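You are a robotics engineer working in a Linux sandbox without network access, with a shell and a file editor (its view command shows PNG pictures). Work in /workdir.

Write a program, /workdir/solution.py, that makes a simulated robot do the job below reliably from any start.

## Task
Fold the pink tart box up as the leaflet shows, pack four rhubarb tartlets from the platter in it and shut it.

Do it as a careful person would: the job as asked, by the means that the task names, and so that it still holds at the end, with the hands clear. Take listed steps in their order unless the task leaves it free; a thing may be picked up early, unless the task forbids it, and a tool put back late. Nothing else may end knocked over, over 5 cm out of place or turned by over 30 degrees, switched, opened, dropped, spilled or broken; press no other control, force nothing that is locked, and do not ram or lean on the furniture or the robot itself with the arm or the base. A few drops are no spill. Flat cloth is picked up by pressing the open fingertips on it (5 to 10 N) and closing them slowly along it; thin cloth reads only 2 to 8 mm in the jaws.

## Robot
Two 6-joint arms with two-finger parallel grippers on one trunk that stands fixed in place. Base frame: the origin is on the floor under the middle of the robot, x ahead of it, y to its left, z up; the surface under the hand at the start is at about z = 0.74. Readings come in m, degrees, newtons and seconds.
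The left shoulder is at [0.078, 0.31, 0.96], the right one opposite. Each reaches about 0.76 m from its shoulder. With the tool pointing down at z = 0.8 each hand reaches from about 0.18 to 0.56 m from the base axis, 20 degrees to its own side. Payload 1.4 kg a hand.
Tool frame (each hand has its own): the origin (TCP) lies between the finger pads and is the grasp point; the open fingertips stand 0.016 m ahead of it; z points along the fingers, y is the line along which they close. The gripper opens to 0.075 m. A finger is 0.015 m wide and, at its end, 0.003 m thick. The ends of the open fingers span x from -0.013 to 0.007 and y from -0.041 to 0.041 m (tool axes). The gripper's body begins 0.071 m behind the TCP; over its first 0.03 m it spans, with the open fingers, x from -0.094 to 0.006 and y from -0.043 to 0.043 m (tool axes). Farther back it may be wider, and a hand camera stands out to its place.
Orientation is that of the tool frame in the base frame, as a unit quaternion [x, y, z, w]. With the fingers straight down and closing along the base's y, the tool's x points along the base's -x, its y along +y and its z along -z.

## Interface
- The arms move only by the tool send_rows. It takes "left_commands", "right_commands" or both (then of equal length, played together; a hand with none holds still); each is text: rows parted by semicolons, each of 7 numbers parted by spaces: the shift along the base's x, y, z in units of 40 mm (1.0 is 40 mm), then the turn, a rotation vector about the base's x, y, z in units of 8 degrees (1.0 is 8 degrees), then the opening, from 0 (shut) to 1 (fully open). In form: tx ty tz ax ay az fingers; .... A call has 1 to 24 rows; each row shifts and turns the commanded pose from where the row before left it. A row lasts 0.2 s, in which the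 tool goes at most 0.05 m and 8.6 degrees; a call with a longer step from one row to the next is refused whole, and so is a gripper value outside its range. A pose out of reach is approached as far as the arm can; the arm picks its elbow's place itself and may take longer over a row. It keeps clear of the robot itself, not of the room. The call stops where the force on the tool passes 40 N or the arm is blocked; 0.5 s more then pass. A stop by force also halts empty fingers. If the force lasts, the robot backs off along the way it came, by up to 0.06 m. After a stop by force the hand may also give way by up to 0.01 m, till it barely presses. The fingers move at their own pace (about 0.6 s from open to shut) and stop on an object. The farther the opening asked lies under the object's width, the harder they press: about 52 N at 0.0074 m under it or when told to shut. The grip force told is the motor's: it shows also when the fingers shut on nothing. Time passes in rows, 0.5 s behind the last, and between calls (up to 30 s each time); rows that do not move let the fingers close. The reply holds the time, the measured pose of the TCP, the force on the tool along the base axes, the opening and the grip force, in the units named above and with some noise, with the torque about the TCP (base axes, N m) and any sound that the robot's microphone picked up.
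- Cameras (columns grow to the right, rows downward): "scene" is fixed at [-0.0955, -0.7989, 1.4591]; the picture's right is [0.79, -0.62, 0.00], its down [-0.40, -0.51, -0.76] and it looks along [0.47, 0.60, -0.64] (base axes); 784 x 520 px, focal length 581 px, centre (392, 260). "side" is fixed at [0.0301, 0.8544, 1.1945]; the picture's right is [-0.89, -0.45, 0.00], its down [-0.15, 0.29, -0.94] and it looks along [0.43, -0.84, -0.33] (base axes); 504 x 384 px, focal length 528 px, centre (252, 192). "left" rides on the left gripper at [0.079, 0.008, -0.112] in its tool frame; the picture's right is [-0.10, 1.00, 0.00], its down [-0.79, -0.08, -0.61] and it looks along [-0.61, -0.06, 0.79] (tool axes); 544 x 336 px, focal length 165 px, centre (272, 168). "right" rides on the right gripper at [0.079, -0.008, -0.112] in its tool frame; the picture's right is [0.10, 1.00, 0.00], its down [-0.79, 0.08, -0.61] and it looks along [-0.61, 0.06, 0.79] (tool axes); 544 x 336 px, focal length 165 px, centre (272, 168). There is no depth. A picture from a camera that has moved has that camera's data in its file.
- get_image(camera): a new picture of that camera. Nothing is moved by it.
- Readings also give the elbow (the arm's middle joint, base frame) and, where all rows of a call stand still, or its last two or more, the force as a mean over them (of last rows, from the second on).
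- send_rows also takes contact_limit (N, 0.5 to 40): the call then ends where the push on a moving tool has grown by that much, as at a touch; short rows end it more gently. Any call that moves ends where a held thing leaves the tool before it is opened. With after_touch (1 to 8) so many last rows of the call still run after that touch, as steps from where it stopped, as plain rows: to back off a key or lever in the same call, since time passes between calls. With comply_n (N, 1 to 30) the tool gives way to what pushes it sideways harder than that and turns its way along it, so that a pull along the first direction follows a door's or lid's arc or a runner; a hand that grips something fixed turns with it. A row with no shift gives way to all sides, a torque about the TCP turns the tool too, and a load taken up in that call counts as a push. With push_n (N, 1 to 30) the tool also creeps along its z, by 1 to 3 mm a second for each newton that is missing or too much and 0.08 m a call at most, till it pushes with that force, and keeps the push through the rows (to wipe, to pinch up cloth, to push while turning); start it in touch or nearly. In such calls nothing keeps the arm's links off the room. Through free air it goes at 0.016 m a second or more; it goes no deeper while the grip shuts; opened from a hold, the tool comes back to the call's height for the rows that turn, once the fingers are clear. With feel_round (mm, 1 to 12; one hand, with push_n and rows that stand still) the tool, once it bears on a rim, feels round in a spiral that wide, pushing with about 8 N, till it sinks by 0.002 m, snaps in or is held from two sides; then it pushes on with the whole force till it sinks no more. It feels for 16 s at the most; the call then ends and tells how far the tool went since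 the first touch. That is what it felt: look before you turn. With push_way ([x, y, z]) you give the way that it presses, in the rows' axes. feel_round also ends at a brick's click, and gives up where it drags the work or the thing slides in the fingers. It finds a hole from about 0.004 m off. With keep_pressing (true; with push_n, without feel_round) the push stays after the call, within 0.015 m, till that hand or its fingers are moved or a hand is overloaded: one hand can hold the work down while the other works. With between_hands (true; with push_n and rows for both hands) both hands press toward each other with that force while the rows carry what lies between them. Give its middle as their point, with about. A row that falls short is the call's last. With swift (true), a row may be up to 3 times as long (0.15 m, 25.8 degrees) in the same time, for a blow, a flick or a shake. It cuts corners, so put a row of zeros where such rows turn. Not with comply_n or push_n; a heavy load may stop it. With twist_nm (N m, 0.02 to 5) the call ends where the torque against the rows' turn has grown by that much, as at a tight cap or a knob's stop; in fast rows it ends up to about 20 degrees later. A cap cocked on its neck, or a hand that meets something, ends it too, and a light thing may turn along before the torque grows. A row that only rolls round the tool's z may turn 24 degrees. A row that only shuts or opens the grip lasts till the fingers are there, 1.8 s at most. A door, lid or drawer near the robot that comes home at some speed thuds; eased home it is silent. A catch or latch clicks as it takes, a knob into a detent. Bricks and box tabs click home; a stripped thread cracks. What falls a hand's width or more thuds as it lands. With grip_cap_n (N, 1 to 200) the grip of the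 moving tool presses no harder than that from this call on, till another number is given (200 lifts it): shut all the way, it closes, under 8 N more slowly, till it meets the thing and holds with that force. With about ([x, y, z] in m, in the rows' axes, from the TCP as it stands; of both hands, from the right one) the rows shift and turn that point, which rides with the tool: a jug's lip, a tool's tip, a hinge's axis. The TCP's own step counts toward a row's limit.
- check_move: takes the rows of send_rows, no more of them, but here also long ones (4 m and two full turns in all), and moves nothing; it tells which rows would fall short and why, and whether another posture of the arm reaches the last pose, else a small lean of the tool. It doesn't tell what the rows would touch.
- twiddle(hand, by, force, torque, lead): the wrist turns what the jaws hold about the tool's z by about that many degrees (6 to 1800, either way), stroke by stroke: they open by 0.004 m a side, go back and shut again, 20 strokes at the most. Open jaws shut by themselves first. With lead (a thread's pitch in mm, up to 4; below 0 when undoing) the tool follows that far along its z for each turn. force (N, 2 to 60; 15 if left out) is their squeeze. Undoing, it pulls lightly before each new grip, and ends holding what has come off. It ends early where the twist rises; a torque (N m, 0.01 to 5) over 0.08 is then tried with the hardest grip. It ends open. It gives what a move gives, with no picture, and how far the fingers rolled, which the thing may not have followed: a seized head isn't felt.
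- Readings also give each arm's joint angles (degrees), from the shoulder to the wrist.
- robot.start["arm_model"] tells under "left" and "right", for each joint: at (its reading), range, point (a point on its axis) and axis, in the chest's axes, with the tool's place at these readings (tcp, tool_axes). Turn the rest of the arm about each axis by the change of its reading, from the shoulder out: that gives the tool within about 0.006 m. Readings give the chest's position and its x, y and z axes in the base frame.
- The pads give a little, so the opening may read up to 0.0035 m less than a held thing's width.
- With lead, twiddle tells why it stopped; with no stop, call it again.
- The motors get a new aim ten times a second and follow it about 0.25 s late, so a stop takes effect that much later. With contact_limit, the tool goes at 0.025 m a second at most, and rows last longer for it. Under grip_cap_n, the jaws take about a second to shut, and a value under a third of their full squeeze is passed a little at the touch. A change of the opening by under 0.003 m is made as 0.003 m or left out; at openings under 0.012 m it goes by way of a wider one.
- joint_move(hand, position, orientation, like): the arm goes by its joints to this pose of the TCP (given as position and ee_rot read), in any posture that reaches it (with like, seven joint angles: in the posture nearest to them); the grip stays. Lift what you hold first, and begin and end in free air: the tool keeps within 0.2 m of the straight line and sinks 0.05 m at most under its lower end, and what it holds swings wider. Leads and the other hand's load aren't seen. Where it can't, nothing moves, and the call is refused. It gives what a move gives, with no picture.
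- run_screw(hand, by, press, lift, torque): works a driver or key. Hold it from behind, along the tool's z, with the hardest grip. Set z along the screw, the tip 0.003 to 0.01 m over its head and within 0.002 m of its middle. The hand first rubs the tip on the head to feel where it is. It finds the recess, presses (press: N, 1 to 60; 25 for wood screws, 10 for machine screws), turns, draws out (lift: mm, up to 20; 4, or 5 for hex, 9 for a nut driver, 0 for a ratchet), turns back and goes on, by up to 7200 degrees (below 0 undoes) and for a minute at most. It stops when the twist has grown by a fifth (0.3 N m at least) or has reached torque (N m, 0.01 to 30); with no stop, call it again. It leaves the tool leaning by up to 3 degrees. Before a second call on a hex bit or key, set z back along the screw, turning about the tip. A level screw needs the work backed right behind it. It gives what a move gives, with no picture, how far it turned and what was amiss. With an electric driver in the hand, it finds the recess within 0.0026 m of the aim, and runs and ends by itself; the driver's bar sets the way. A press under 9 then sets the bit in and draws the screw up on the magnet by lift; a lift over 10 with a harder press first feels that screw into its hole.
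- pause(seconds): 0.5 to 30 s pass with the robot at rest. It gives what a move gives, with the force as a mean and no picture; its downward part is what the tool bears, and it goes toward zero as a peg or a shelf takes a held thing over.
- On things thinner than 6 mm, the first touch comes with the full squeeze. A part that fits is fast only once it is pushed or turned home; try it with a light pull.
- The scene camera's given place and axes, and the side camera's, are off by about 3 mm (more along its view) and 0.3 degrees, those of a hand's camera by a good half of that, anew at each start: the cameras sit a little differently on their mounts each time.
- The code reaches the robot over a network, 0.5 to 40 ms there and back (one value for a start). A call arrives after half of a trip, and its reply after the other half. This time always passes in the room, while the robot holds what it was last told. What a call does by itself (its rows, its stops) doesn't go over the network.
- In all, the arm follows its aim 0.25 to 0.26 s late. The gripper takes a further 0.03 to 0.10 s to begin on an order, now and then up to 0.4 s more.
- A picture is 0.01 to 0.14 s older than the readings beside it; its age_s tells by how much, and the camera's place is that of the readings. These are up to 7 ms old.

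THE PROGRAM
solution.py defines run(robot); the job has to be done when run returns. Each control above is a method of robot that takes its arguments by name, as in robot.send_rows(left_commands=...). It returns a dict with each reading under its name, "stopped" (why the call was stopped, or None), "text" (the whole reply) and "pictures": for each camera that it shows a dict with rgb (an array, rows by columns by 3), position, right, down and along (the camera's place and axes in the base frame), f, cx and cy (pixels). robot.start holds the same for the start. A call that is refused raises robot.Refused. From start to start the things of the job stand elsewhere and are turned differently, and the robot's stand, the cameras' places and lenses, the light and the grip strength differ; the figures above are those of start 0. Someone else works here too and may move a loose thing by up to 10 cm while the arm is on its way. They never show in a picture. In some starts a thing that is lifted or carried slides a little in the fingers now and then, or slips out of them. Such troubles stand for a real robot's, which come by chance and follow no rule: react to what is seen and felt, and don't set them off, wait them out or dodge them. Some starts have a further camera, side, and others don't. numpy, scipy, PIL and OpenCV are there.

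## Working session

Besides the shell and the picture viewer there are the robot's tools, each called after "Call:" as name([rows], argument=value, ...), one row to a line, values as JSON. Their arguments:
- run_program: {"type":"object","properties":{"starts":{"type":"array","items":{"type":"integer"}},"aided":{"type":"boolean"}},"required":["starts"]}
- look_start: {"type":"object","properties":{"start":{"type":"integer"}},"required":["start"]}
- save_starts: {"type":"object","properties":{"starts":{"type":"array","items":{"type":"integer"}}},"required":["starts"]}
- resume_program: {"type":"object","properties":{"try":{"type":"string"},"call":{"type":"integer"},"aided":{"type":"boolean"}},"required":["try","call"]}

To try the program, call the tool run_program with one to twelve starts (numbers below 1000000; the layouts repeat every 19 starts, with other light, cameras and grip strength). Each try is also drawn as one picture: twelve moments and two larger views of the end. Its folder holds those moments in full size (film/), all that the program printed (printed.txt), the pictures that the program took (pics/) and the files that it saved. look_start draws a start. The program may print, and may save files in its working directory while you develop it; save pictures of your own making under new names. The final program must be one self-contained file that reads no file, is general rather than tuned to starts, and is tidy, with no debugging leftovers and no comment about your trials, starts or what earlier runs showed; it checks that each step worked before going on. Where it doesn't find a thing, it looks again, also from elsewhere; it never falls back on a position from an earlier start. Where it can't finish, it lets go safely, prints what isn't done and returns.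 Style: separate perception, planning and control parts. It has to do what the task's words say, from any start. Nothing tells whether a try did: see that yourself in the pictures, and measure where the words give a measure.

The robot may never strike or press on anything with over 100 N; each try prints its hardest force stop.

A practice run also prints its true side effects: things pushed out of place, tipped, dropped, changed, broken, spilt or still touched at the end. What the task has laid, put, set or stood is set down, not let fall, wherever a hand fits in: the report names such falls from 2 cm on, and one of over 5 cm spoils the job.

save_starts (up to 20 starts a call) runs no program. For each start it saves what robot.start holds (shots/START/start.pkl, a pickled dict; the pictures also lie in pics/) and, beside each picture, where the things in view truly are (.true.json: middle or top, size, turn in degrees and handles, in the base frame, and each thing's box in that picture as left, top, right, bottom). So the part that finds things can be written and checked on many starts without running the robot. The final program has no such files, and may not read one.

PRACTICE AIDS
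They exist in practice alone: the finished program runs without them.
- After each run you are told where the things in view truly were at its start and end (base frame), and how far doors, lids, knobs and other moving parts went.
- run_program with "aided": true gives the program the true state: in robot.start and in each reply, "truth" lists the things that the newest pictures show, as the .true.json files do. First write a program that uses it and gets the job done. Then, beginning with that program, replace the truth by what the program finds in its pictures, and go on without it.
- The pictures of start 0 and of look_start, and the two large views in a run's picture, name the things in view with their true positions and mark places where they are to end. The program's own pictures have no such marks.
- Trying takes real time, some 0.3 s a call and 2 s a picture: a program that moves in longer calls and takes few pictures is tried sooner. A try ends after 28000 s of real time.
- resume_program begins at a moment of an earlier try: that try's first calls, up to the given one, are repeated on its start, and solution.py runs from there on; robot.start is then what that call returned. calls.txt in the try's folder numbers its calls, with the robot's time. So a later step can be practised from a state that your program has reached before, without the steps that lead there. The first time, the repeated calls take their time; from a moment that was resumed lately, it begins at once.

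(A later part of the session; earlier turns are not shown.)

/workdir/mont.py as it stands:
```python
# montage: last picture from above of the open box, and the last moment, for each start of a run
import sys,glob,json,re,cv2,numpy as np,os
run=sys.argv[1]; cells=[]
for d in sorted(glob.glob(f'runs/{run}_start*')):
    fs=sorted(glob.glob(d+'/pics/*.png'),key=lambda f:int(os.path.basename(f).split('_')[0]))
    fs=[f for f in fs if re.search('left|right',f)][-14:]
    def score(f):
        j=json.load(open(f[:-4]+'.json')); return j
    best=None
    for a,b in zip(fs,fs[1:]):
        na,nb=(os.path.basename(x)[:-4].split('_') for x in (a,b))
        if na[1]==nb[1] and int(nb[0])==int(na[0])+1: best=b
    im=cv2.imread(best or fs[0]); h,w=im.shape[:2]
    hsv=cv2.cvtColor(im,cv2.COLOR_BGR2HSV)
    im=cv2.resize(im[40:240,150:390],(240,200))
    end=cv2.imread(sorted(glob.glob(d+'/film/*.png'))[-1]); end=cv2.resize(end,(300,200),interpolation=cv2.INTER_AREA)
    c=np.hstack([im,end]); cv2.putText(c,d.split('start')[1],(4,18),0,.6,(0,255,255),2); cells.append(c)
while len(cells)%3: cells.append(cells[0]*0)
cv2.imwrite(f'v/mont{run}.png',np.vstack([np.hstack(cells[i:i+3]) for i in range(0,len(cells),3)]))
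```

Call:
run_program(starts=[264,265,266,267,268,269,270,271,272,276])

```text
start 264: the program ran to its end; ended at 1107 s after 608 calls; force stops 2, the hardest at 40 N; side effects: none; picture: runs/122_start264/film.png
truly, at the start (base frame, m): pink tart box middle [0.358, -0.273, 0.741], turned 168.0 degrees; rhubarb tartlet middle [0.445, 0.079, 0.76], turned 148.0 degrees; pink tart box inside top [0.357, -0.275, 0.743], turned 168.0 degrees; rhubarb tartlet middle [0.33, 0.021, 0.76], turned 111.0 degrees; rhubarb tartlet middle [0.355, 0.105, 0.76], turned 74.0 degrees; rhubarb tartlet middle [0.42, -0.006, 0.76], turned -175.0 degrees; pink tart box right side middle [0.248, -0.251, 0.741], turned to 0.0 degrees (shut 90.0, open 0.0); pink tart box front wall middle [0.381, -0.159, 0.741], turned to -0.0 degrees (shut 90.0, open 0.0); pink tart box right front ear middle [0.272, -0.136, 0.741], turned to -0.0 degrees (shut 90.0, open 0.0); pink tart box wall top middle [0.387, -0.131, 0.741], turned to -0.0 degrees (shut 90.0, open 0.0); pink tart box inner wall middle [0.393, -0.104, 0.741], turned to 0.0 degrees (shut 90.0, open 0.0); pink tart box back wall middle [0.334, -0.388, 0.741], turned to -0.0 degrees (shut 90.0, open 0.0); pink tart box left side middle [0.467, -0.296, 0.741], turned to 0.0 degrees (shut 90.0, open 0.0); pink tart box right back ear middle [0.225, -0.364, 0.741], turned to 0.0 degrees (shut 90.0, open 0.0); pink tart box left front ear middle [0.491, -0.181, 0.741], turned to -0.0 degrees (shut 90.0, open 0.0); pink tart box left back ear middle [0.443, -0.41, 0.741], turned to 0.0 degrees (shut 90.0, open 0.0)
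truly, at the end (base frame, m): pink tart box middle [0.369, -0.214, 0.741], turned -172.0 degrees; pink tart box inside top [0.37, -0.216, 0.743], turned -172.0 degrees; pink tart box right back ear middle [0.323, -0.309, 0.767], turned to 89.7 degrees (shut 90.0, open 0.0); pink tart box back wall middle [0.382, -0.306, 0.767], turned to 87.6 degrees (shut 90.0, open 0.0); pink tart box right lid wing middle [0.289, -0.229, 0.769], turned to 91.7 degrees (shut 90.0, open 0.0); pink tart box right side middle [0.283, -0.226, 0.767], turned to 89.6 degrees (shut 90.0, open 0.0); pink tart box lid middle [0.37, -0.221, 0.788], turned to 94.5 degrees (shut 90.0, open 0.0); pink tart box left lid wing middle [0.45, -0.208, 0.769], turned to 94.1 degrees (shut 90.0, open 0.0); pink tart box left side middle [0.455, -0.202, 0.767], turned to 89.6 degrees (shut 90.0, open 0.0); pink tart box wall top middle [0.357, -0.126, 0.792], turned to 87.2 degrees (shut 90.0, open 0.0); pink tart box lid flap middle [0.359, -0.135, 0.764], turned to 85.2 degrees (shut 90.0, open 0.0); pink tart box inner wall middle [0.358, -0.13, 0.767], turned to 92.0 degrees (shut 90.0, open 0.0); pink tart box front wall middle [0.357, -0.123, 0.767], turned to 89.4 degrees (shut 90.0, open 0.0); gift crate middle [0.545, 0.47, 0.76], turned -90.0 degrees; platter middle [0.387, 0.05, 0.744], turned -106.0 degrees
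truly, parts that move: pink tart box right side turns from 90 (shut) to 0 (open) degrees: 0 at the start, 0 to 133.2 on the way, 89.6 at the end; pink tart box front wall turns from 90 (shut) to 0 (open) degrees: -0 at the start, -2.8 to 90.7 on the way, 89.4 at the end; pink tart box right front ear turns from 90 (shut) to 0 (open) degrees: -0 at the start, -1.3 to 156.9 on the way, 89.6 at the end; pink tart box wall top turns from 90 (shut) to 0 (open) degrees: -0 at the start, -1.5 to 87.6 on the way, 87.2 at the end; pink tart box inner wall turns from 90 (shut) to 0 (open) degrees: 0 at the start, -0.1 to 139 on the way, 92 at the end; pink tart box back wall turns from 90 (shut) to 0 (open) degrees: -0 at the start, -1.9 to 90.5 on the way, 87.6 at the end; pink tart box left side turns from 90 (shut) to 0 (open) degrees: 0 at the start, 0 to 133.6 on the way, 89.6 at the end; pink tart box right back ear turns from 90 (shut) to 0 (open) degrees: 0 at the start, 0 to 157.8 on the way, 89.7 at the end
folding the far panel: the jaws are empty
folding the near panel: the jaws are empty
folding the inner panel: the jaws are empty
The box is folded, packed and shut.

start 265: the program ran to its end; ended at 1098 s after 591 calls; force stops 0; side effects: none; picture: runs/122_start265/film.png
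truly, at the start (base frame, m): pink tart box middle [0.425, -0.122, 0.741], turned 173.0 degrees; rhubarb tartlet middle [0.453, 0.21, 0.76], turned 46.0 degrees; pink tart box inside top [0.425, -0.123, 0.743], turned 173.0 degrees; rhubarb tartlet middle [0.376, 0.252, 0.76], turned 83.0 degrees; rhubarb tartlet middle [0.421, 0.334, 0.76], turned 9.0 degrees; rhubarb tartlet middle [0.498, 0.292, 0.76], turned -28.0 degrees; pink tart box right front ear middle [0.329, 0.009, 0.741], turned to -0.0 degrees (shut 90.0, open 0.0); pink tart box right side middle [0.314, -0.108, 0.741], turned to 0.0 degrees (shut 90.0, open 0.0); pink tart box front wall middle [0.439, -0.006, 0.741], turned to -0.0 degrees (shut 90.0, open 0.0); platter middle [0.437, 0.272, 0.744], turned 152.0 degrees; pink tart box wall top middle [0.443, 0.023, 0.741], turned to -0.0 degrees (shut 90.0, open 0.0); pink tart box inner wall middle [0.446, 0.05, 0.741], turned to 0.0 degrees (shut 90.0, open 0.0); pink tart box right back ear middle [0.3, -0.223, 0.741], turned to 0.0 degrees (shut 90.0, open 0.0); pink tart box back wall middle [0.411, -0.237, 0.741], turned to -0.0 degrees (shut 90.0, open 0.0); pink tart box left front ear middle [0.55, -0.018, 0.741], turned to -0.0 degrees (shut 90.0, open 0.0); pink tart box left side middle [0.536, -0.135, 0.741], turned to 0.0 degrees (shut 90.0, open 0.0)
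truly, at the end (base frame, m): pink tart box middle [0.392, -0.079, 0.741], turned -168.0 degrees; pink tart box inside top [0.392, -0.081, 0.743], turned -168.0 degrees; platter middle [0.437, 0.272, 0.744], turned 152.0 degrees; pink tart box right back ear middle [0.354, -0.178, 0.767], turned to 89.5 degrees (shut 90.0, open 0.0); pink tart box back wall middle [0.412, -0.17, 0.767], turned to 87.6 degrees (shut 90.0, open 0.0); pink tart box right lid wing middle [0.314, -0.101, 0.769], turned to 94.4 degrees (shut 90.0, open 0.0); pink tart box right side middle [0.307, -0.098, 0.767], turned to 89.6 degrees (shut 90.0, open 0.0); pink tart box lid middle [0.393, -0.086, 0.788], turned to 94.4 degrees (shut 90.0, open 0.0); pink tart box left lid wing middle [0.471, -0.066, 0.769], turned to 96.2 degrees (shut 90.0, open 0.0); gift crate middle [0.545, 0.67, 0.76], turned -90.0 degrees; pink tart box wall top middle [0.373, 0.007, 0.792], turned to 89.4 degrees (shut 90.0, open 0.0)
truly, parts that move: pink tart box right front ear turns from 90 (shut) to 0 (open) degrees: -0 at the start, -0 to 145.9 on the way, 89.6 at the end; pink tart box right side turns from 90 (shut) to 0 (open) degrees: 0 at the start, 0 to 132.5 on the way, 89.6 at the end; pink tart box front wall turns from 90 (shut) to 0 (open) degrees: -0 at the start, -2.1 to 90.6 on the way, 89.4 at the end; pink tart box wall top turns from 90 (shut) to 0 (open) degrees: -0 at the start, -0 to 91 on the way, 89.4 at the end; pink tart box inner wall turns from 90 (shut) to 0 (open) degrees: 0 at the start, -0.4 to 134.9 on the way, 90 at the end; pink tart box right back ear turns from 90 (shut) to 0 (open) degrees: 0 at the start, -0.3 to 158.6 on the way, 89.5 at the end; pink tart box back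 wall turns from 90 (shut) to 0 (open) degrees: -0 at the start, -1.3 to 90.5 on the way, 87.6 at the end; pink tart box left front ear turns from 90 (shut) to 0 (open) degrees: -0 at the start, -0.2 to 157.7 on the way, 89.6 at the end
folding the near wing panel: the jaws are empty
folding the near wing panel: the jaws are empty
folding the flap panel: the jaws are empty
The box is folded, packed and shut.

start 266: the program ran to its end; ended at 1097 s after 583 calls; force stops 0; side effects: none; picture: runs/122_start266/film.png
truly, at the start (base frame, m): pink tart box middle [0.414, -0.271, 0.741], turned 175.0 degrees; rhubarb tartlet middle [0.417, 0.175, 0.76], turned -40.0 degrees; pink tart box inside top [0.414, -0.272, 0.743], turned 175.0 degrees; rhubarb tartlet middle [0.463, 0.093, 0.76], turned -114.0 degrees; rhubarb tartlet middle [0.386, 0.05, 0.76], turned -151.0 degrees; rhubarb tartlet middle [0.34, 0.132, 0.76], turned -77.0 degrees; gift crate middle [0.495, 0.47, 0.76], turned -90.0 degrees; pink tart box right front ear middle [0.313, -0.144, 0.741], turned to -0.0 degrees (shut 90.0, open 0.0); pink tart box right side middle [0.303, -0.261, 0.741], turned to 0.0 degrees (shut 90.0, open 0.0); pink tart box front wall middle [0.424, -0.154, 0.741], turned to -0.0 degrees (shut 90.0, open 0.0); pink tart box wall top middle [0.427, -0.126, 0.741], turned to -0.0 degrees (shut 90.0, open 0.0); pink tart box inner wall middle [0.429, -0.098, 0.741], turned to 0.0 degrees (shut 90.0, open 0.0); pink tart box right back ear middle [0.293, -0.377, 0.741], turned to 0.0 degrees (shut 90.0, open 0.0); pink tart box left front ear middle [0.535, -0.163, 0.741], turned to -0.0 degrees (shut 90.0, open 0.0); chutney jar middle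 [0.683, 0.509, 0.768], turned -90.0 degrees; pink tart box left side middle [0.525, -0.28, 0.741], turned to 0.0 degrees (shut 90.0, open 0.0)
truly, at the end (base frame, m): pink tart box middle [0.371, -0.165, 0.741], turned -167.0 degrees; pink tart box inside top [0.371, -0.167, 0.743], turned -167.0 degrees; pink tart box right back ear middle [0.333, -0.264, 0.767], turned to 89.6 degrees (shut 90.0, open 0.0); pink tart box back wall middle [0.392, -0.256, 0.767], turned to 87.6 degrees (shut 90.0, open 0.0); pink tart box right lid wing middle [0.293, -0.188, 0.769], turned to 93.3 degrees (shut 90.0, open 0.0); pink tart box right side middle [0.286, -0.185, 0.767], turned to 89.6 degrees (shut 90.0, open 0.0); pink tart box lid middle [0.373, -0.172, 0.789], turned to 94.3 degrees (shut 90.0, open 0.0); gift crate middle [0.495, 0.47, 0.76], turned -90.0 degrees; pink tart box left side middle [0.455, -0.146, 0.767], turned to 89.6 degrees (shut 90.0, open 0.0); pink tart box wall top middle [0.351, -0.079, 0.792], turned to 88.6 degrees (shut 90.0, open 0.0); pink tart box lid flap middle [0.353, -0.087, 0.765], turned to 85.4 degrees (shut 90.0, open 0.0); pink tart box inner wall middle [0.352, -0.083, 0.767], turned to 90.6 degrees (shut 90.0, open 0.0); platter middle [0.402, 0.112, 0.744], turned 29.0 degrees; pink tart box front wall middle [0.35, -0.076, 0.767], turned to 89.4 degrees (shut 90.0, open 0.0)
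truly, parts that move: pink tart box right front ear turns from 90 (shut) to 0 (open) degrees: -0 at the start, -1.6 to 157.8 on the way, 89.6 at the end; pink tart box right side turns from 90 (shut) to 0 (open) degrees: 0 at the start, 0 to 132.4 on the way, 89.6 at the end; pink tart box front wall turns from 90 (shut) to 0 (open) degrees: -0 at the start, -1.2 to 91 on the way, 89.4 at the end; pink tart box wall top turns from 90 (shut) to 0 (open) degrees: -0 at the start, -1.3 to 88.9 on the way, 88.6 at the end; pink tart box inner wall turns from 90 (shut) to 0 (open) degrees: 0 at the start, 0 to 132.1 on the way, 90.6 at the end; pink tart box right back ear turns from 90 (shut) to 0 (open) degrees: 0 at the start, 0 to 159.4 on the way, 89.6 at the end; pink tart box left front ear turns from 90 (shut) to 0 (open) degrees: -0 at the start, -0 to 156.9 on the way, 89.6 at the end; pink tart box left side turns from 90 (shut) to 0 (open) degrees: 0 at the start, 0 to 132.5 on the way, 89.6 at the end
The box is folded, packed and shut.

start 267: the program ran to its end; ended at 1075 s after 571 calls; force stops 0; side effects: none; picture: runs/122_start267/film.png
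truly, at the start (base frame, m): pink tart box middle [0.315, -0.185, 0.741], turned -179.0 degrees; rhubarb tartlet middle [0.262, 0.155, 0.76], turned 71.0 degrees; pink tart box inside top [0.315, -0.187, 0.743], turned -179.0 degrees; rhubarb tartlet middle [0.323, 0.227, 0.76], turned -3.0 degrees; rhubarb tartlet middle [0.39, 0.171, 0.76], turned -40.0 degrees; rhubarb tartlet middle [0.329, 0.099, 0.76], turned 34.0 degrees; pink tart box front wall middle [0.313, -0.068, 0.741], turned to -0.0 degrees (shut 90.0, open 0.0); pink tart box wall top middle [0.312, -0.04, 0.741], turned to -0.0 degrees (shut 90.0, open 0.0); pink tart box inner wall middle [0.311, -0.012, 0.741], turned to 0.0 degrees (shut 90.0, open 0.0); pink tart box left front ear middle [0.424, -0.065, 0.741], turned to -0.0 degrees (shut 90.0, open 0.0); pink tart box right front ear middle [0.201, -0.07, 0.741], turned to -0.0 degrees (shut 90.0, open 0.0); pink tart box left side middle [0.427, -0.182, 0.741], turned to 0.0 degrees (shut 90.0, open 0.0); pink tart box right side middle [0.204, -0.187, 0.741], turned to 0.0 degrees (shut 90.0, open 0.0); platter middle [0.326, 0.163, 0.744], turned 140.0 degrees; pink tart box back wall middle [0.318, -0.302, 0.741], turned to -0.0 degrees (shut 90.0, open 0.0); pink tart box left back ear middle [0.429, -0.298, 0.741], turned to 0.0 degrees (shut 90.0, open 0.0)
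truly, at the end (base frame, m): pink tart box middle [0.368, -0.165, 0.741], turned -168.0 degrees; pink tart box inside top [0.368, -0.166, 0.743], turned -168.0 degrees; pink tart box right back ear middle [0.329, -0.263, 0.767], turned to 89.6 degrees (shut 90.0, open 0.0); pink tart box back wall middle [0.387, -0.256, 0.767], turned to 87.6 degrees (shut 90.0, open 0.0); pink tart box right lid wing middle [0.29, -0.186, 0.769], turned to 94.4 degrees (shut 90.0, open 0.0); pink tart box right side middle [0.283, -0.182, 0.767], turned to 89.6 degrees (shut 90.0, open 0.0); pink tart box lid middle [0.37, -0.172, 0.788], turned to 94.5 degrees (shut 90.0, open 0.0); platter middle [0.326, 0.163, 0.744], turned 140.0 degrees; gift crate middle [0.495, 0.57, 0.76], turned -90.0 degrees; pink tart box left side middle [0.453, -0.147, 0.767], turned to 89.6 degrees (shut 90.0, open 0.0); pink tart box wall top middle [0.35, -0.078, 0.792], turned to 88.4 degrees (shut 90.0, open 0.0); pink tart box lid flap middle [0.352, -0.086, 0.764], turned to 85.2 degrees (shut 90.0, open 0.0); pink tart box inner wall middle [0.351, -0.082, 0.767], turned to 90.8 degrees (shut 90.0, open 0.0); pink tart box front wall middle [0.35, -0.075, 0.767], turned to 89.4 degrees (shut 90.0, open 0.0)
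truly, parts that move: pink tart box front wall turns from 90 (shut) to 0 (open) degrees: -0 at the start, -2.1 to 91.6 on the way, 89.4 at the end; pink tart box wall top turns from 90 (shut) to 0 (open) degrees: -0 at the start, -0.2 to 89.1 on the way, 88.4 at the end; pink tart box inner wall turns from 90 (shut) to 0 (open) degrees: 0 at the start, -0.1 to 139.1 on the way, 90.8 at the end; pink tart box left front ear turns from 90 (shut) to 0 (open) degrees: -0 at the start, -0.7 to 152.4 on the way, 89.6 at the end; pink tart box right front ear turns from 90 (shut) to 0 (open) degrees: -0 at the start, -1 to 158.1 on the way, 89.6 at the end; pink tart box left side turns from 90 (shut) to 0 (open) degrees: 0 at the start, 0 to 134.4 on the way, 89.6 at the end; pink tart box right side turns from 90 (shut) to 0 (open) degrees: 0 at the start, 0 to 134 on the way, 89.6 at the end; pink tart box back wall turns from 90 (shut) to 0 (open) degrees: -0 at the start, -2 to 90.5 on the way, 87.6 at the end
folding the far panel: the jaws are empty
The box is folded, packed and shut.

start 268: the program ran to its end; ended at 1190 s after 586 calls; force stops 0; side effects: none; picture: runs/122_start268/film.png
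truly, at the start (base frame, m): pink tart box middle [0.346, -0.143, 0.741], turned 167.0 degrees; rhubarb tartlet middle [0.348, 0.15, 0.76], turned -88.0 degrees; pink tart box inside top [0.345, -0.145, 0.743], turned 167.0 degrees; rhubarb tartlet middle [0.344, 0.238, 0.76], turned -51.0 degrees; rhubarb tartlet middle [0.254, 0.146, 0.76], turned -14.0 degrees; rhubarb tartlet middle [0.25, 0.234, 0.76], turned 23.0 degrees; pink tart box right side middle [0.237, -0.119, 0.741], turned to 0.0 degrees (shut 90.0, open 0.0); pink tart box front wall middle [0.371, -0.029, 0.741], turned to -0.0 degrees (shut 90.0, open 0.0); pink tart box right front ear middle [0.263, -0.004, 0.741], turned to -0.0 degrees (shut 90.0, open 0.0); pink tart box wall top middle [0.377, -0.001, 0.741], turned to -0.0 degrees (shut 90.0, open 0.0); platter middle [0.299, 0.192, 0.744], turned 92.0 degrees; pink tart box inner wall middle [0.384, 0.026, 0.741], turned to 0.0 degrees (shut 90.0, open 0.0); pink tart box left side middle [0.455, -0.167, 0.741], turned to 0.0 degrees (shut 90.0, open 0.0); pink tart box back wall middle [0.32, -0.257, 0.741], turned to -0.0 degrees (shut 90.0, open 0.0); pink tart box left front ear middle [0.48, -0.053, 0.741], turned to -0.0 degrees (shut 90.0, open 0.0); pink tart box right back ear middle [0.212, -0.232, 0.741], turned to 0.0 degrees (shut 90.0, open 0.0)
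truly, at the end (base frame, m): pink tart box middle [0.396, -0.171, 0.741], turned -169.0 degrees; pink tart box inside top [0.397, -0.173, 0.743], turned -169.0 degrees; pink tart box right back ear middle [0.356, -0.269, 0.766], turned to 89.5 degrees (shut 90.0, open 0.0); pink tart box back wall middle [0.414, -0.262, 0.767], turned to 87.7 degrees (shut 90.0, open 0.0); pink tart box right lid wing middle [0.319, -0.191, 0.769], turned to 95.5 degrees (shut 90.0, open 0.0); pink tart box right side middle [0.312, -0.187, 0.767], turned to 90.2 degrees (shut 90.0, open 0.0); platter middle [0.299, 0.192, 0.744], turned 93.0 degrees; pink tart box lid middle [0.398, -0.178, 0.788], turned to 94.5 degrees (shut 90.0, open 0.0); pink tart box left lid wing middle [0.475, -0.16, 0.769], turned to 96.9 degrees (shut 90.0, open 0.0); pink tart box wall top middle [0.38, -0.084, 0.792], turned to 88.1 degrees (shut 90.0, open 0.0); pink tart box left side middle [0.481, -0.154, 0.767], turned to 89.6 degrees (shut 90.0, open 0.0); pink tart box lid flap middle [0.381, -0.092, 0.764], turned to 85.2 degrees (shut 90.0, open 0.0); pink tart box inner wall middle [0.38, -0.088, 0.767], turned to 91.0 degrees (shut 90.0, open 0.0); pink tart box front wall middle [0.379, -0.081, 0.767], turned to 89.4 degrees (shut 90.0, open 0.0)
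truly, parts that move: pink tart box right side turns from 90 (shut) to 0 (open) degrees: 0 at the start, 0 to 131.4 on the way, 90.2 at the end; pink tart box front wall turns from 90 (shut) to 0 (open) degrees: -0 at the start, -1.1 to 90.6 on the way, 89.4 at the end; pink tart box right front ear turns from 90 (shut) to 0 (open) degrees: -0 at the start, -0.5 to 158.6 on the way, 89.6 at the end; pink tart box wall top turns from 90 (shut) to 0 (open) degrees: -0 at the start, -1.5 to 89.4 on the way, 88.1 at the end; pink tart box inner wall turns from 90 (shut) to 0 (open) degrees: 0 at the start, -0.1 to 138.8 on the way, 91 at the end; pink tart box left side turns from 90 (shut) to 0 (open) degrees: 0 at the start, 0 to 133.2 on the way, 89.6 at the end; pink tart box back wall turns from 90 (shut) to 0 (open) degrees: -0 at the start, -1.8 to 90.5 on the way, 87.7 at the end; pink tart box left front ear turns from 90 (shut) to 0 (open) degrees: -0 at the start, -0.9 to 158.3 on the way, 89.6 at the end
folding the inner panel: the jaws are empty
The box is folded, packed and shut.

start 269: the program ran to its end; ended at 1194 s after 642 calls; force stops 1, the hardest at 40 N; side effects: none; picture: runs/122_start269/film.png
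truly, at the start (base frame, m): pink tart box middle [0.439, -0.09, 0.741], turned 162.0 degrees; rhubarb tartlet middle [0.54, 0.211, 0.76], turned 65.0 degrees; pink tart box inside top [0.438, -0.092, 0.743], turned 162.0 degrees; rhubarb tartlet middle [0.668, 0.212, 0.76], turned -46.0 degrees; rhubarb tartlet middle [0.6, 0.147, 0.76], turned 28.0 degrees; rhubarb tartlet middle [0.608, 0.276, 0.76], turned -9.0 degrees; pink tart box right side middle [0.332, -0.056, 0.741], turned to -0.0 degrees (shut 90.0, open 0.0); pink tart box right back ear middle [0.297, -0.167, 0.741], turned to 0.0 degrees (shut 90.0, open 0.0); pink tart box right front ear middle [0.368, 0.056, 0.741], turned to -0.0 degrees (shut 90.0, open 0.0); pink tart box back wall middle [0.403, -0.201, 0.741], turned to -0.0 degrees (shut 90.0, open 0.0); pink tart box front wall middle [0.474, 0.021, 0.741], turned to -0.0 degrees (shut 90.0, open 0.0); pink tart box wall top middle [0.483, 0.048, 0.741], turned to -0.0 degrees (shut 90.0, open 0.0); pink tart box right lid wing middle [0.271, -0.28, 0.741], turned to 0.0 degrees (shut 90.0, open 0.0); pink tart box inner wall middle [0.491, 0.075, 0.741], turned to -0.0 degrees (shut 90.0, open 0.0); pink tart box lid middle [0.369, -0.307, 0.741], turned to -0.0 degrees (shut 90.0, open 0.0); pink tart box left side middle [0.545, -0.124, 0.741], turned to -0.0 degrees (shut 90.0, open 0.0)
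truly, at the end (base frame, m): pink tart box middle [0.388, -0.129, 0.741], turned -175.0 degrees; pink tart box inside top [0.388, -0.13, 0.743], turned -175.0 degrees; pink tart box right back ear middle [0.338, -0.222, 0.767], turned to 89.6 degrees (shut 90.0, open 0.0); pink tart box back wall middle [0.396, -0.221, 0.767], turned to 87.7 degrees (shut 90.0, open 0.0); pink tart box right lid wing middle [0.309, -0.14, 0.769], turned to 96.7 degrees (shut 90.0, open 0.0); pink tart box right side middle [0.302, -0.136, 0.767], turned to 89.6 degrees (shut 90.0, open 0.0); pink tart box lid middle [0.389, -0.136, 0.788], turned to 94.5 degrees (shut 90.0, open 0.0); pink tart box left side middle [0.474, -0.121, 0.767], turned to 89.6 degrees (shut 90.0, open 0.0); pink tart box wall top middle [0.38, -0.04, 0.792], turned to 86.7 degrees (shut 90.0, open 0.0); pink tart box lid flap middle [0.381, -0.049, 0.764], turned to 85.2 degrees (shut 90.0, open 0.0); pink tart box inner wall middle [0.381, -0.044, 0.767], turned to 92.5 degrees (shut 90.0, open 0.0); pink tart box front wall middle [0.38, -0.037, 0.767], turned to 89.4 degrees (shut 90.0, open 0.0); platter middle [0.604, 0.211, 0.744], turned 134.0 degrees
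truly, parts that move: pink tart box right side turns from 90 (shut) to 0 (open) degrees: -0 at the start, -0 to 134.8 on the way, 89.6 at the end; pink tart box right back ear turns from 90 (shut) to 0 (open) degrees: 0 at the start, -0.7 to 158 on the way, 89.6 at the end; pink tart box right front ear turns from 90 (shut) to 0 (open) degrees: -0 at the start, -0.7 to 157.2 on the way, 89.6 at the end; pink tart box back wall turns from 90 (shut) to 0 (open) degrees: -0 at the start, -1.8 to 90.5 on the way, 87.7 at the end; pink tart box front wall turns from 90 (shut) to 0 (open) degrees: -0 at the start, -1.3 to 90.6 on the way, 89.4 at the end; pink tart box wall top turns from 90 (shut) to 0 (open) degrees: -0 at the start, -0.1 to 87.6 on the way, 86.7 at the end; pink tart box right lid wing turns from 90 (shut) to 0 (open) degrees: 0 at the start, 0 to 168 on the way, 96.7 at the end; pink tart box inner wall turns from 90 (shut) to 0 (open) degrees: -0 at the start, -0.4 to 138.3 on the way, 92.5 at the end
folding the near panel: the squeeze was stopped
folding the far wing panel: the jaws are empty
packing tartlet 2: the tartlet is not where it was
The box is folded, packed and shut.

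start 270: the program ran to its end; ended at 1097 s after 566 calls; force stops 0; side effects: none; picture: runs/122_start270/film.png
truly, at the start (base frame, m): pink tart box middle [0.436, -0.278, 0.741], turned 174.0 degrees; rhubarb tartlet middle [0.429, 0.124, 0.76], turned 63.0 degrees; pink tart box inside top [0.435, -0.279, 0.743], turned 174.0 degrees; rhubarb tartlet middle [0.499, 0.186, 0.76], turned -11.0 degrees; rhubarb tartlet middle [0.557, 0.12, 0.76], turned -48.0 degrees; rhubarb tartlet middle [0.487, 0.058, 0.76], turned 26.0 degrees; pink tart box right front ear middle [0.337, -0.149, 0.741], turned to -0.0 degrees (shut 90.0, open 0.0); pink tart box right side middle [0.324, -0.266, 0.741], turned to 0.0 degrees (shut 90.0, open 0.0); pink tart box front wall middle [0.448, -0.161, 0.741], turned to -0.0 degrees (shut 90.0, open 0.0); pink tart box wall top middle [0.451, -0.133, 0.741], turned to -0.0 degrees (shut 90.0, open 0.0); pink tart box inner wall middle [0.454, -0.105, 0.741], turned to 0.0 degrees (shut 90.0, open 0.0); pink tart box right back ear middle [0.312, -0.381, 0.741], turned to 0.0 degrees (shut 90.0, open 0.0); pink tart box left front ear middle [0.559, -0.172, 0.741], turned to -0.0 degrees (shut 90.0, open 0.0); gift crate middle [0.545, 0.52, 0.76], turned -90.0 degrees; pink tart box left side middle [0.547, -0.289, 0.741], turned to 0.0 degrees (shut 90.0, open 0.0); pink tart box back wall middle [0.423, -0.394, 0.741], turned to -0.0 degrees (shut 90.0, open 0.0)
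truly, at the end (base frame, m): pink tart box middle [0.332, -0.145, 0.741], turned -167.0 degrees; pink tart box inside top [0.332, -0.147, 0.743], turned -167.0 degrees; pink tart box right back ear middle [0.293, -0.244, 0.767], turned to 89.5 degrees (shut 90.0, open 0.0); pink tart box back wall middle [0.352, -0.235, 0.767], turned to 87.9 degrees (shut 90.0, open 0.0); pink tart box right lid wing middle [0.254, -0.167, 0.769], turned to 94.9 degrees (shut 90.0, open 0.0); pink tart box right side middle [0.247, -0.164, 0.767], turned to 89.6 degrees (shut 90.0, open 0.0); pink tart box lid middle [0.333, -0.152, 0.788], turned to 94.3 degrees (shut 90.0, open 0.0); pink tart box left side middle [0.416, -0.126, 0.767], turned to 89.6 degrees (shut 90.0, open 0.0); gift crate middle [0.545, 0.52, 0.76], turned -90.0 degrees; pink tart box wall top middle [0.312, -0.059, 0.792], turned to 88.9 degrees (shut 90.0, open 0.0); pink tart box lid flap middle [0.314, -0.067, 0.764], turned to 85.5 degrees (shut 90.0, open 0.0); pink tart box inner wall middle [0.313, -0.062, 0.767], turned to 90.3 degrees (shut 90.0, open 0.0); pink tart box front wall middle [0.312, -0.055, 0.767], turned to 89.4 degrees (shut 90.0, open 0.0); platter middle [0.493, 0.122, 0.744], turned 132.0 degrees
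truly, parts that move: pink tart box right front ear turns from 90 (shut) to 0 (open) degrees: -0 at the start, -0.4 to 152.4 on the way, 89.6 at the end; pink tart box right side turns from 90 (shut) to 0 (open) degrees: 0 at the start, 0 to 132.6 on the way, 89.6 at the end; pink tart box front wall turns from 90 (shut) to 0 (open) degrees: -0 at the start, -3.3 to 90.7 on the way, 89.4 at the end; pink tart box wall top turns from 90 (shut) to 0 (open) degrees: -0 at the start, -2.4 to 89.1 on the way, 88.9 at the end; pink tart box inner wall turns from 90 (shut) to 0 (open) degrees: 0 at the start, 0 to 134.8 on the way, 90.3 at the end; pink tart box right back ear turns from 90 (shut) to 0 (open) degrees: 0 at the start, 0 to 157.4 on the way, 89.5 at the end; pink tart box left front ear turns from 90 (shut) to 0 (open) degrees: -0 at the start, -0.1 to 157.2 on the way, 89.6 at the end; pink tart box left side turns from 90 (shut) to 0 (open) degrees: 0 at the start, 0 to 133.4 on the way, 89.6 at the end
The box is folded, packed and shut.

start 271: the program ran to its end; ended at 1093 s after 560 calls; force stops 0; side effects: none; picture: runs/122_start271/film.png
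truly, at the start (base frame, m): pink tart box middle [0.291, -0.227, 0.741], turned 149.0 degrees; rhubarb tartlet middle [0.31, 0.145, 0.76], turned -41.0 degrees; pink tart box inside top [0.291, -0.229, 0.743], turned 149.0 degrees; rhubarb tartlet middle [0.232, 0.104, 0.76], turned -78.0 degrees; rhubarb tartlet middle [0.354, 0.062, 0.76], turned -115.0 degrees; rhubarb tartlet middle [0.276, 0.021, 0.76], turned -152.0 degrees; platter middle [0.293, 0.083, 0.744], turned 28.0 degrees; pink tart box front wall middle [0.352, -0.127, 0.741], turned to -0.0 degrees (shut 90.0, open 0.0); pink tart box right side middle [0.196, -0.169, 0.741], turned to 0.0 degrees (shut 90.0, open 0.0); pink tart box wall top middle [0.367, -0.103, 0.741], turned to -0.0 degrees (shut 90.0, open 0.0); pink tart box right front ear middle [0.257, -0.069, 0.741], turned to 0.0 degrees (shut 90.0, open 0.0); pink tart box inner wall middle [0.382, -0.079, 0.741], turned to -0.0 degrees (shut 90.0, open 0.0); pink tart box left side middle [0.387, -0.285, 0.741], turned to -0.0 degrees (shut 90.0, open 0.0); pink tart box left front ear middle [0.448, -0.185, 0.741], turned to -0.0 degrees (shut 90.0, open 0.0); pink tart box back wall middle [0.231, -0.327, 0.741], turned to -0.0 degrees (shut 90.0, open 0.0); pink tart box right back ear middle [0.136, -0.268, 0.741], turned to 0.0 degrees (shut 90.0, open 0.0)
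truly, at the end (base frame, m): pink tart box middle [0.379, -0.184, 0.741], turned -168.0 degrees; pink tart box inside top [0.38, -0.185, 0.743], turned -168.0 degrees; pink tart box right back ear middle [0.34, -0.282, 0.767], turned to 89.6 degrees (shut 90.0, open 0.0); pink tart box back wall middle [0.398, -0.274, 0.767], turned to 87.6 degrees (shut 90.0, open 0.0); pink tart box right lid wing middle [0.301, -0.204, 0.769], turned to 94.5 degrees (shut 90.0, open 0.0); pink tart box right side middle [0.294, -0.201, 0.767], turned to 89.6 degrees (shut 90.0, open 0.0); pink tart box lid middle [0.381, -0.19, 0.788], turned to 94.5 degrees (shut 90.0, open 0.0); gift crate middle [0.495, 0.47, 0.76], turned -90.0 degrees; pink tart box wall top middle [0.361, -0.097, 0.792], turned to 87.7 degrees (shut 90.0, open 0.0); pink tart box left side middle [0.464, -0.166, 0.767], turned to 89.6 degrees (shut 90.0, open 0.0); pink tart box lid flap middle [0.363, -0.105, 0.764], turned to 85.2 degrees (shut 90.0, open 0.0); pink tart box inner wall middle [0.362, -0.101, 0.767], turned to 91.5 degrees (shut 90.0, open 0.0); pink tart box front wall middle [0.36, -0.094, 0.767], turned to 89.4 degrees (shut 90.0, open 0.0); platter middle [0.291, 0.092, 0.744], turned 26.0 degrees; box leaflet middle [0.66, -0.224, 0.873], turned -98.0 degrees
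truly, parts that move: pink tart box front wall turns from 90 (shut) to 0 (open) degrees: -0 at the start, -1.3 to 90.7 on the way, 89.4 at the end; pink tart box right side turns from 90 (shut) to 0 (open) degrees: 0 at the start, 0 to 131.4 on the way, 89.6 at the end; pink tart box wall top turns from 90 (shut) to 0 (open) degrees: -0 at the start, -0.6 to 87.9 on the way, 87.7 at the end; pink tart box right front ear turns from 90 (shut) to 0 (open) degrees: 0 at the start, -0.5 to 157.3 on the way, 89.6 at the end; pink tart box inner wall turns from 90 (shut) to 0 (open) degrees: -0 at the start, -0 to 139.5 on the way, 91.5 at the end; pink tart box left side turns from 90 (shut) to 0 (open) degrees: -0 at the start, -0 to 133.9 on the way, 89.6 at the end; pink tart box left front ear turns from 90 (shut) to 0 (open) degrees: -0 at the start, -0.3 to 158.4 on the way, 89.6 at the end; pink tart box back wall turns from 90 (shut) to 0 (open) degrees: -0 at the start, -1.6 to 90.5 on the way, 87.6 at the end
The box is folded, packed and shut.

start 272: the program ran to its end; ended at 1083 s after 576 calls; force stops 0; side effects: none; picture: runs/122_start272/film.png
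truly, at the start (base frame, m): pink tart box middle [0.452, -0.155, 0.741], turned -160.0 degrees; rhubarb tartlet middle [0.546, 0.123, 0.76], turned 154.0 degrees; pink tart box inside top [0.452, -0.156, 0.743], turned -160.0 degrees; rhubarb tartlet middle [0.545, 0.252, 0.76], turned 43.0 degrees; rhubarb tartlet middle [0.481, 0.191, 0.76], turned 80.0 degrees; rhubarb tartlet middle [0.61, 0.183, 0.76], turned 117.0 degrees; pink tart box right front ear middle [0.306, -0.084, 0.741], turned to -0.0 degrees (shut 90.0, open 0.0); pink tart box front wall middle [0.411, -0.045, 0.741], turned to -0.0 degrees (shut 90.0, open 0.0); pink tart box wall top middle [0.401, -0.019, 0.741], turned to -0.0 degrees (shut 90.0, open 0.0); pink tart box inner wall middle [0.391, 0.007, 0.741], turned to 0.0 degrees (shut 90.0, open 0.0); pink tart box right side middle [0.347, -0.194, 0.741], turned to 0.0 degrees (shut 90.0, open 0.0); pink tart box left front ear middle [0.515, -0.006, 0.741], turned to -0.0 degrees (shut 90.0, open 0.0); pink tart box left side middle [0.556, -0.116, 0.741], turned to 0.0 degrees (shut 90.0, open 0.0); pink tart box right back ear middle [0.388, -0.303, 0.741], turned to 0.0 degrees (shut 90.0, open 0.0); pink tart box back wall middle [0.493, -0.264, 0.741], turned to -0.0 degrees (shut 90.0, open 0.0); pink tart box left back ear middle [0.597, -0.225, 0.741], turned to 0.0 degrees (shut 90.0, open 0.0)
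truly, at the end (base frame, m): pink tart box middle [0.393, -0.069, 0.741], turned -162.0 degrees; pink tart box inside top [0.393, -0.07, 0.743], turned -162.0 degrees; pink tart box right back ear middle [0.364, -0.171, 0.767], turned to 89.6 degrees (shut 90.0, open 0.0); pink tart box back wall middle [0.421, -0.157, 0.767], turned to 87.6 degrees (shut 90.0, open 0.0); pink tart box right lid wing middle [0.316, -0.098, 0.769], turned to 90.0 degrees (shut 90.0, open 0.0); pink tart box right side middle [0.31, -0.095, 0.767], turned to 89.6 degrees (shut 90.0, open 0.0); pink tart box lid middle [0.395, -0.076, 0.788], turned to 94.5 degrees (shut 90.0, open 0.0); platter middle [0.546, 0.187, 0.744], turned -137.0 degrees; gift crate middle [0.595, 0.57, 0.76], turned -90.0 degrees; pink tart box wall top middle [0.366, 0.015, 0.792], turned to 89.6 degrees (shut 90.0, open 0.0); pink tart box front wall middle [0.365, 0.019, 0.767], turned to 89.4 degrees (shut 90.0, open 0.0)
truly, parts that move: pink tart box right front ear turns from 90 (shut) to 0 (open) degrees: -0 at the start, -0.7 to 144.5 on the way, 89.6 at the end; pink tart box front wall turns from 90 (shut) to 0 (open) degrees: -0 at the start, -3.7 to 90.7 on the way, 89.4 at the end; pink tart box wall top turns from 90 (shut) to 0 (open) degrees: -0 at the start, -1.5 to 90.6 on the way, 89.6 at the end; pink tart box inner wall turns from 90 (shut) to 0 (open) degrees: 0 at the start, 0 to 137.4 on the way, 89.6 at the end; pink tart box right side turns from 90 (shut) to 0 (open) degrees: 0 at the start, 0 to 134.8 on the way, 89.6 at the end; pink tart box left front ear turns from 90 (shut) to 0 (open) degrees: -0 at the start, -0 to 145.4 on the way, 89.6 at the end; pink tart box left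 side turns from 90 (shut) to 0 (open) degrees: 0 at the start, 0 to 131.7 on the way, 89.6 at the end; pink tart box right back ear turns from 90 (shut) to 0 (open) degrees: 0 at the start, -1.3 to 158.2 on the way, 89.6 at the end
The box is folded, packed and shut.

start 276: the program ran to its end; ended at 1136 s after 611 calls; force stops 0; side effects: none; picture: runs/122_start276/film.png
truly, at the start (base frame, m): pink tart box middle [0.483, -0.306, 0.741], turned 156.0 degrees; rhubarb tartlet middle [0.597, 0.004, 0.76], turned -177.0 degrees; pink tart box inside top [0.482, -0.307, 0.743], turned 156.0 degrees; rhubarb tartlet middle [0.65, 0.082, 0.76], turned -103.0 degrees; rhubarb tartlet middle [0.577, 0.132, 0.76], turned -140.0 degrees; rhubarb tartlet middle [0.524, 0.054, 0.76], turned 146.0 degrees; pink tart box right side middle [0.381, -0.26, 0.741], turned to 0.0 degrees (shut 90.0, open 0.0); pink tart box right front ear middle [0.428, -0.153, 0.741], turned to -0.0 degrees (shut 90.0, open 0.0); pink tart box right back ear middle [0.334, -0.367, 0.741], turned to 0.0 degrees (shut 90.0, open 0.0); pink tart box front wall middle [0.53, -0.199, 0.741], turned to -0.0 degrees (shut 90.0, open 0.0); pink tart box wall top middle [0.542, -0.173, 0.741], turned to -0.0 degrees (shut 90.0, open 0.0); pink tart box back wall middle [0.436, -0.412, 0.741], turned to -0.0 degrees (shut 90.0, open 0.0); platter middle [0.587, 0.068, 0.744], turned -34.0 degrees; pink tart box inner wall middle [0.553, -0.147, 0.741], turned to 0.0 degrees (shut 90.0, open 0.0); pink tart box right lid wing middle [0.296, -0.476, 0.741], turned to 0.0 degrees (shut 90.0, open 0.0); pink tart box left side middle [0.585, -0.351, 0.741], turned to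 0.0 degrees (shut 90.0, open 0.0)
truly, at the end (base frame, m): pink tart box middle [0.41, -0.108, 0.741], turned -155.0 degrees; pink tart box inside top [0.41, -0.109, 0.743], turned -155.0 degrees; pink tart box right back ear middle [0.393, -0.213, 0.767], turned to 89.6 degrees (shut 90.0, open 0.0); pink tart box right lid wing middle [0.339, -0.145, 0.769], turned to 95.7 degrees (shut 90.0, open 0.0); pink tart box right side middle [0.331, -0.144, 0.767], turned to 89.6 degrees (shut 90.0, open 0.0); pink tart box back wall middle [0.448, -0.192, 0.767], turned to 87.7 degrees (shut 90.0, open 0.0); pink tart box lid middle [0.412, -0.114, 0.788], turned to 94.5 degrees (shut 90.0, open 0.0); pink tart box wall top middle [0.373, -0.027, 0.792], turned to 86.1 degrees (shut 90.0, open 0.0); pink tart box left lid wing middle [0.484, -0.079, 0.769], turned to 95.6 degrees (shut 90.0, open 0.0); pink tart box lid flap middle [0.376, -0.035, 0.764], turned to 85.2 degrees (shut 90.0, open 0.0); gift crate middle [0.645, 0.47, 0.76], turned -90.0 degrees; pink tart box inner wall middle [0.374, -0.031, 0.767], turned to 93.1 degrees (shut 90.0, open 0.0); pink tart box front wall middle [0.371, -0.024, 0.767], turned to 89.4 degrees (shut 90.0, open 0.0); pink tart box left side middle [0.488, -0.072, 0.767], turned to 89.6 degrees (shut 90.0, open 0.0)
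truly, parts that move: pink tart box right side turns from 90 (shut) to 0 (open) degrees: 0 at the start, 0 to 133.7 on the way, 89.6 at the end; pink tart box right front ear turns from 90 (shut) to 0 (open) degrees: -0 at the start, -0.1 to 158.8 on the way, 89.6 at the end; pink tart box right back ear turns from 90 (shut) to 0 (open) degrees: 0 at the start, -0.2 to 159.2 on the way, 89.6 at the end; pink tart box front wall turns from 90 (shut) to 0 (open) degrees: -0 at the start, -1.2 to 90.7 on the way, 89.4 at the end; pink tart box wall top turns from 90 (shut) to 0 (open) degrees: -0 at the start, -0.7 to 87.3 on the way, 86.1 at the end; pink tart box back wall turns from 90 (shut) to 0 (open) degrees: -0 at the start, -1.8 to 90.5 on the way, 87.7 at the end; pink tart box inner wall turns from 90 (shut) to 0 (open) degrees: 0 at the start, -0.1 to 139 on the way, 93.1 at the end; pink tart box right lid wing turns from 90 (shut) to 0 (open) degrees: 0 at the start, 0 to 165.9 on the way, 95.7 at the end
packing tartlet 2: the tartlet is not where it was
The box is folded, packed and shut.
```

```bash
cd /workdir; python3 mont.py 122; cmp solution.py solution_121.py && echo same; cat runs/12[12]_start*/printed.txt | sed 's/tartlet [0-9]/tartlet/; s/folding the [a-z ]* panel/folding a panel/' | sort | uniq -c; grep -l "folding the .* panel" runs/12[12]_start*/printed.txt | wc -l
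```

```text
same
     22 The box is folded, packed and shut.
     23 folding a panel: the jaws are empty
      1 folding a panel: the push was stopped
      8 folding a panel: the squeeze was stopped
      1 locking the front wall: the inner wall has not gone down
      1 packing tartlet: the left hand does not reach
      1 packing tartlet: the tartlet is not in the jaws
      4 packing tartlet: the tartlet is not where it was
14
```

View /workdir/v/mont122.png

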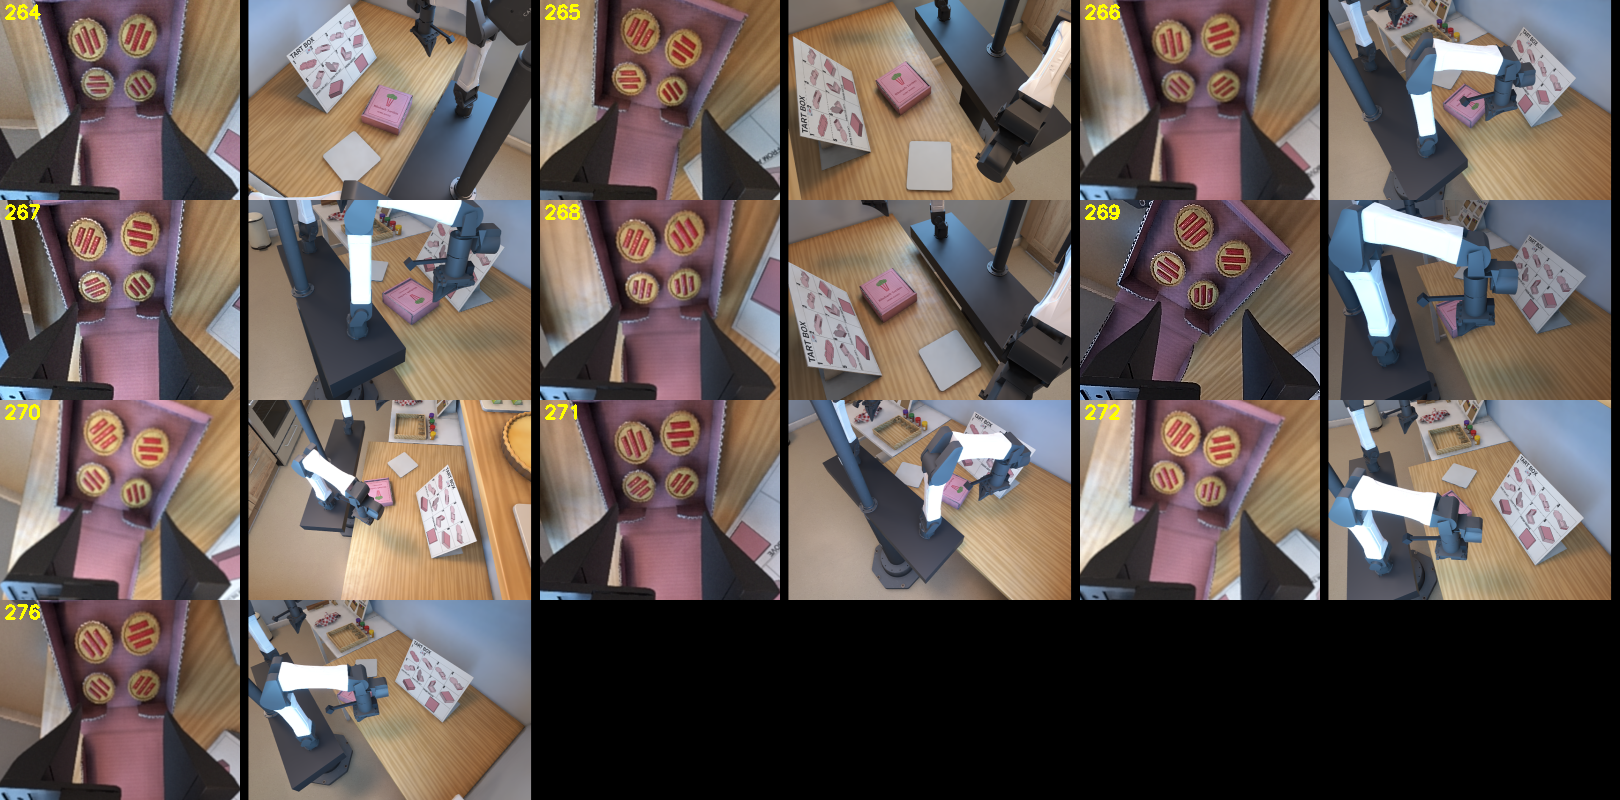

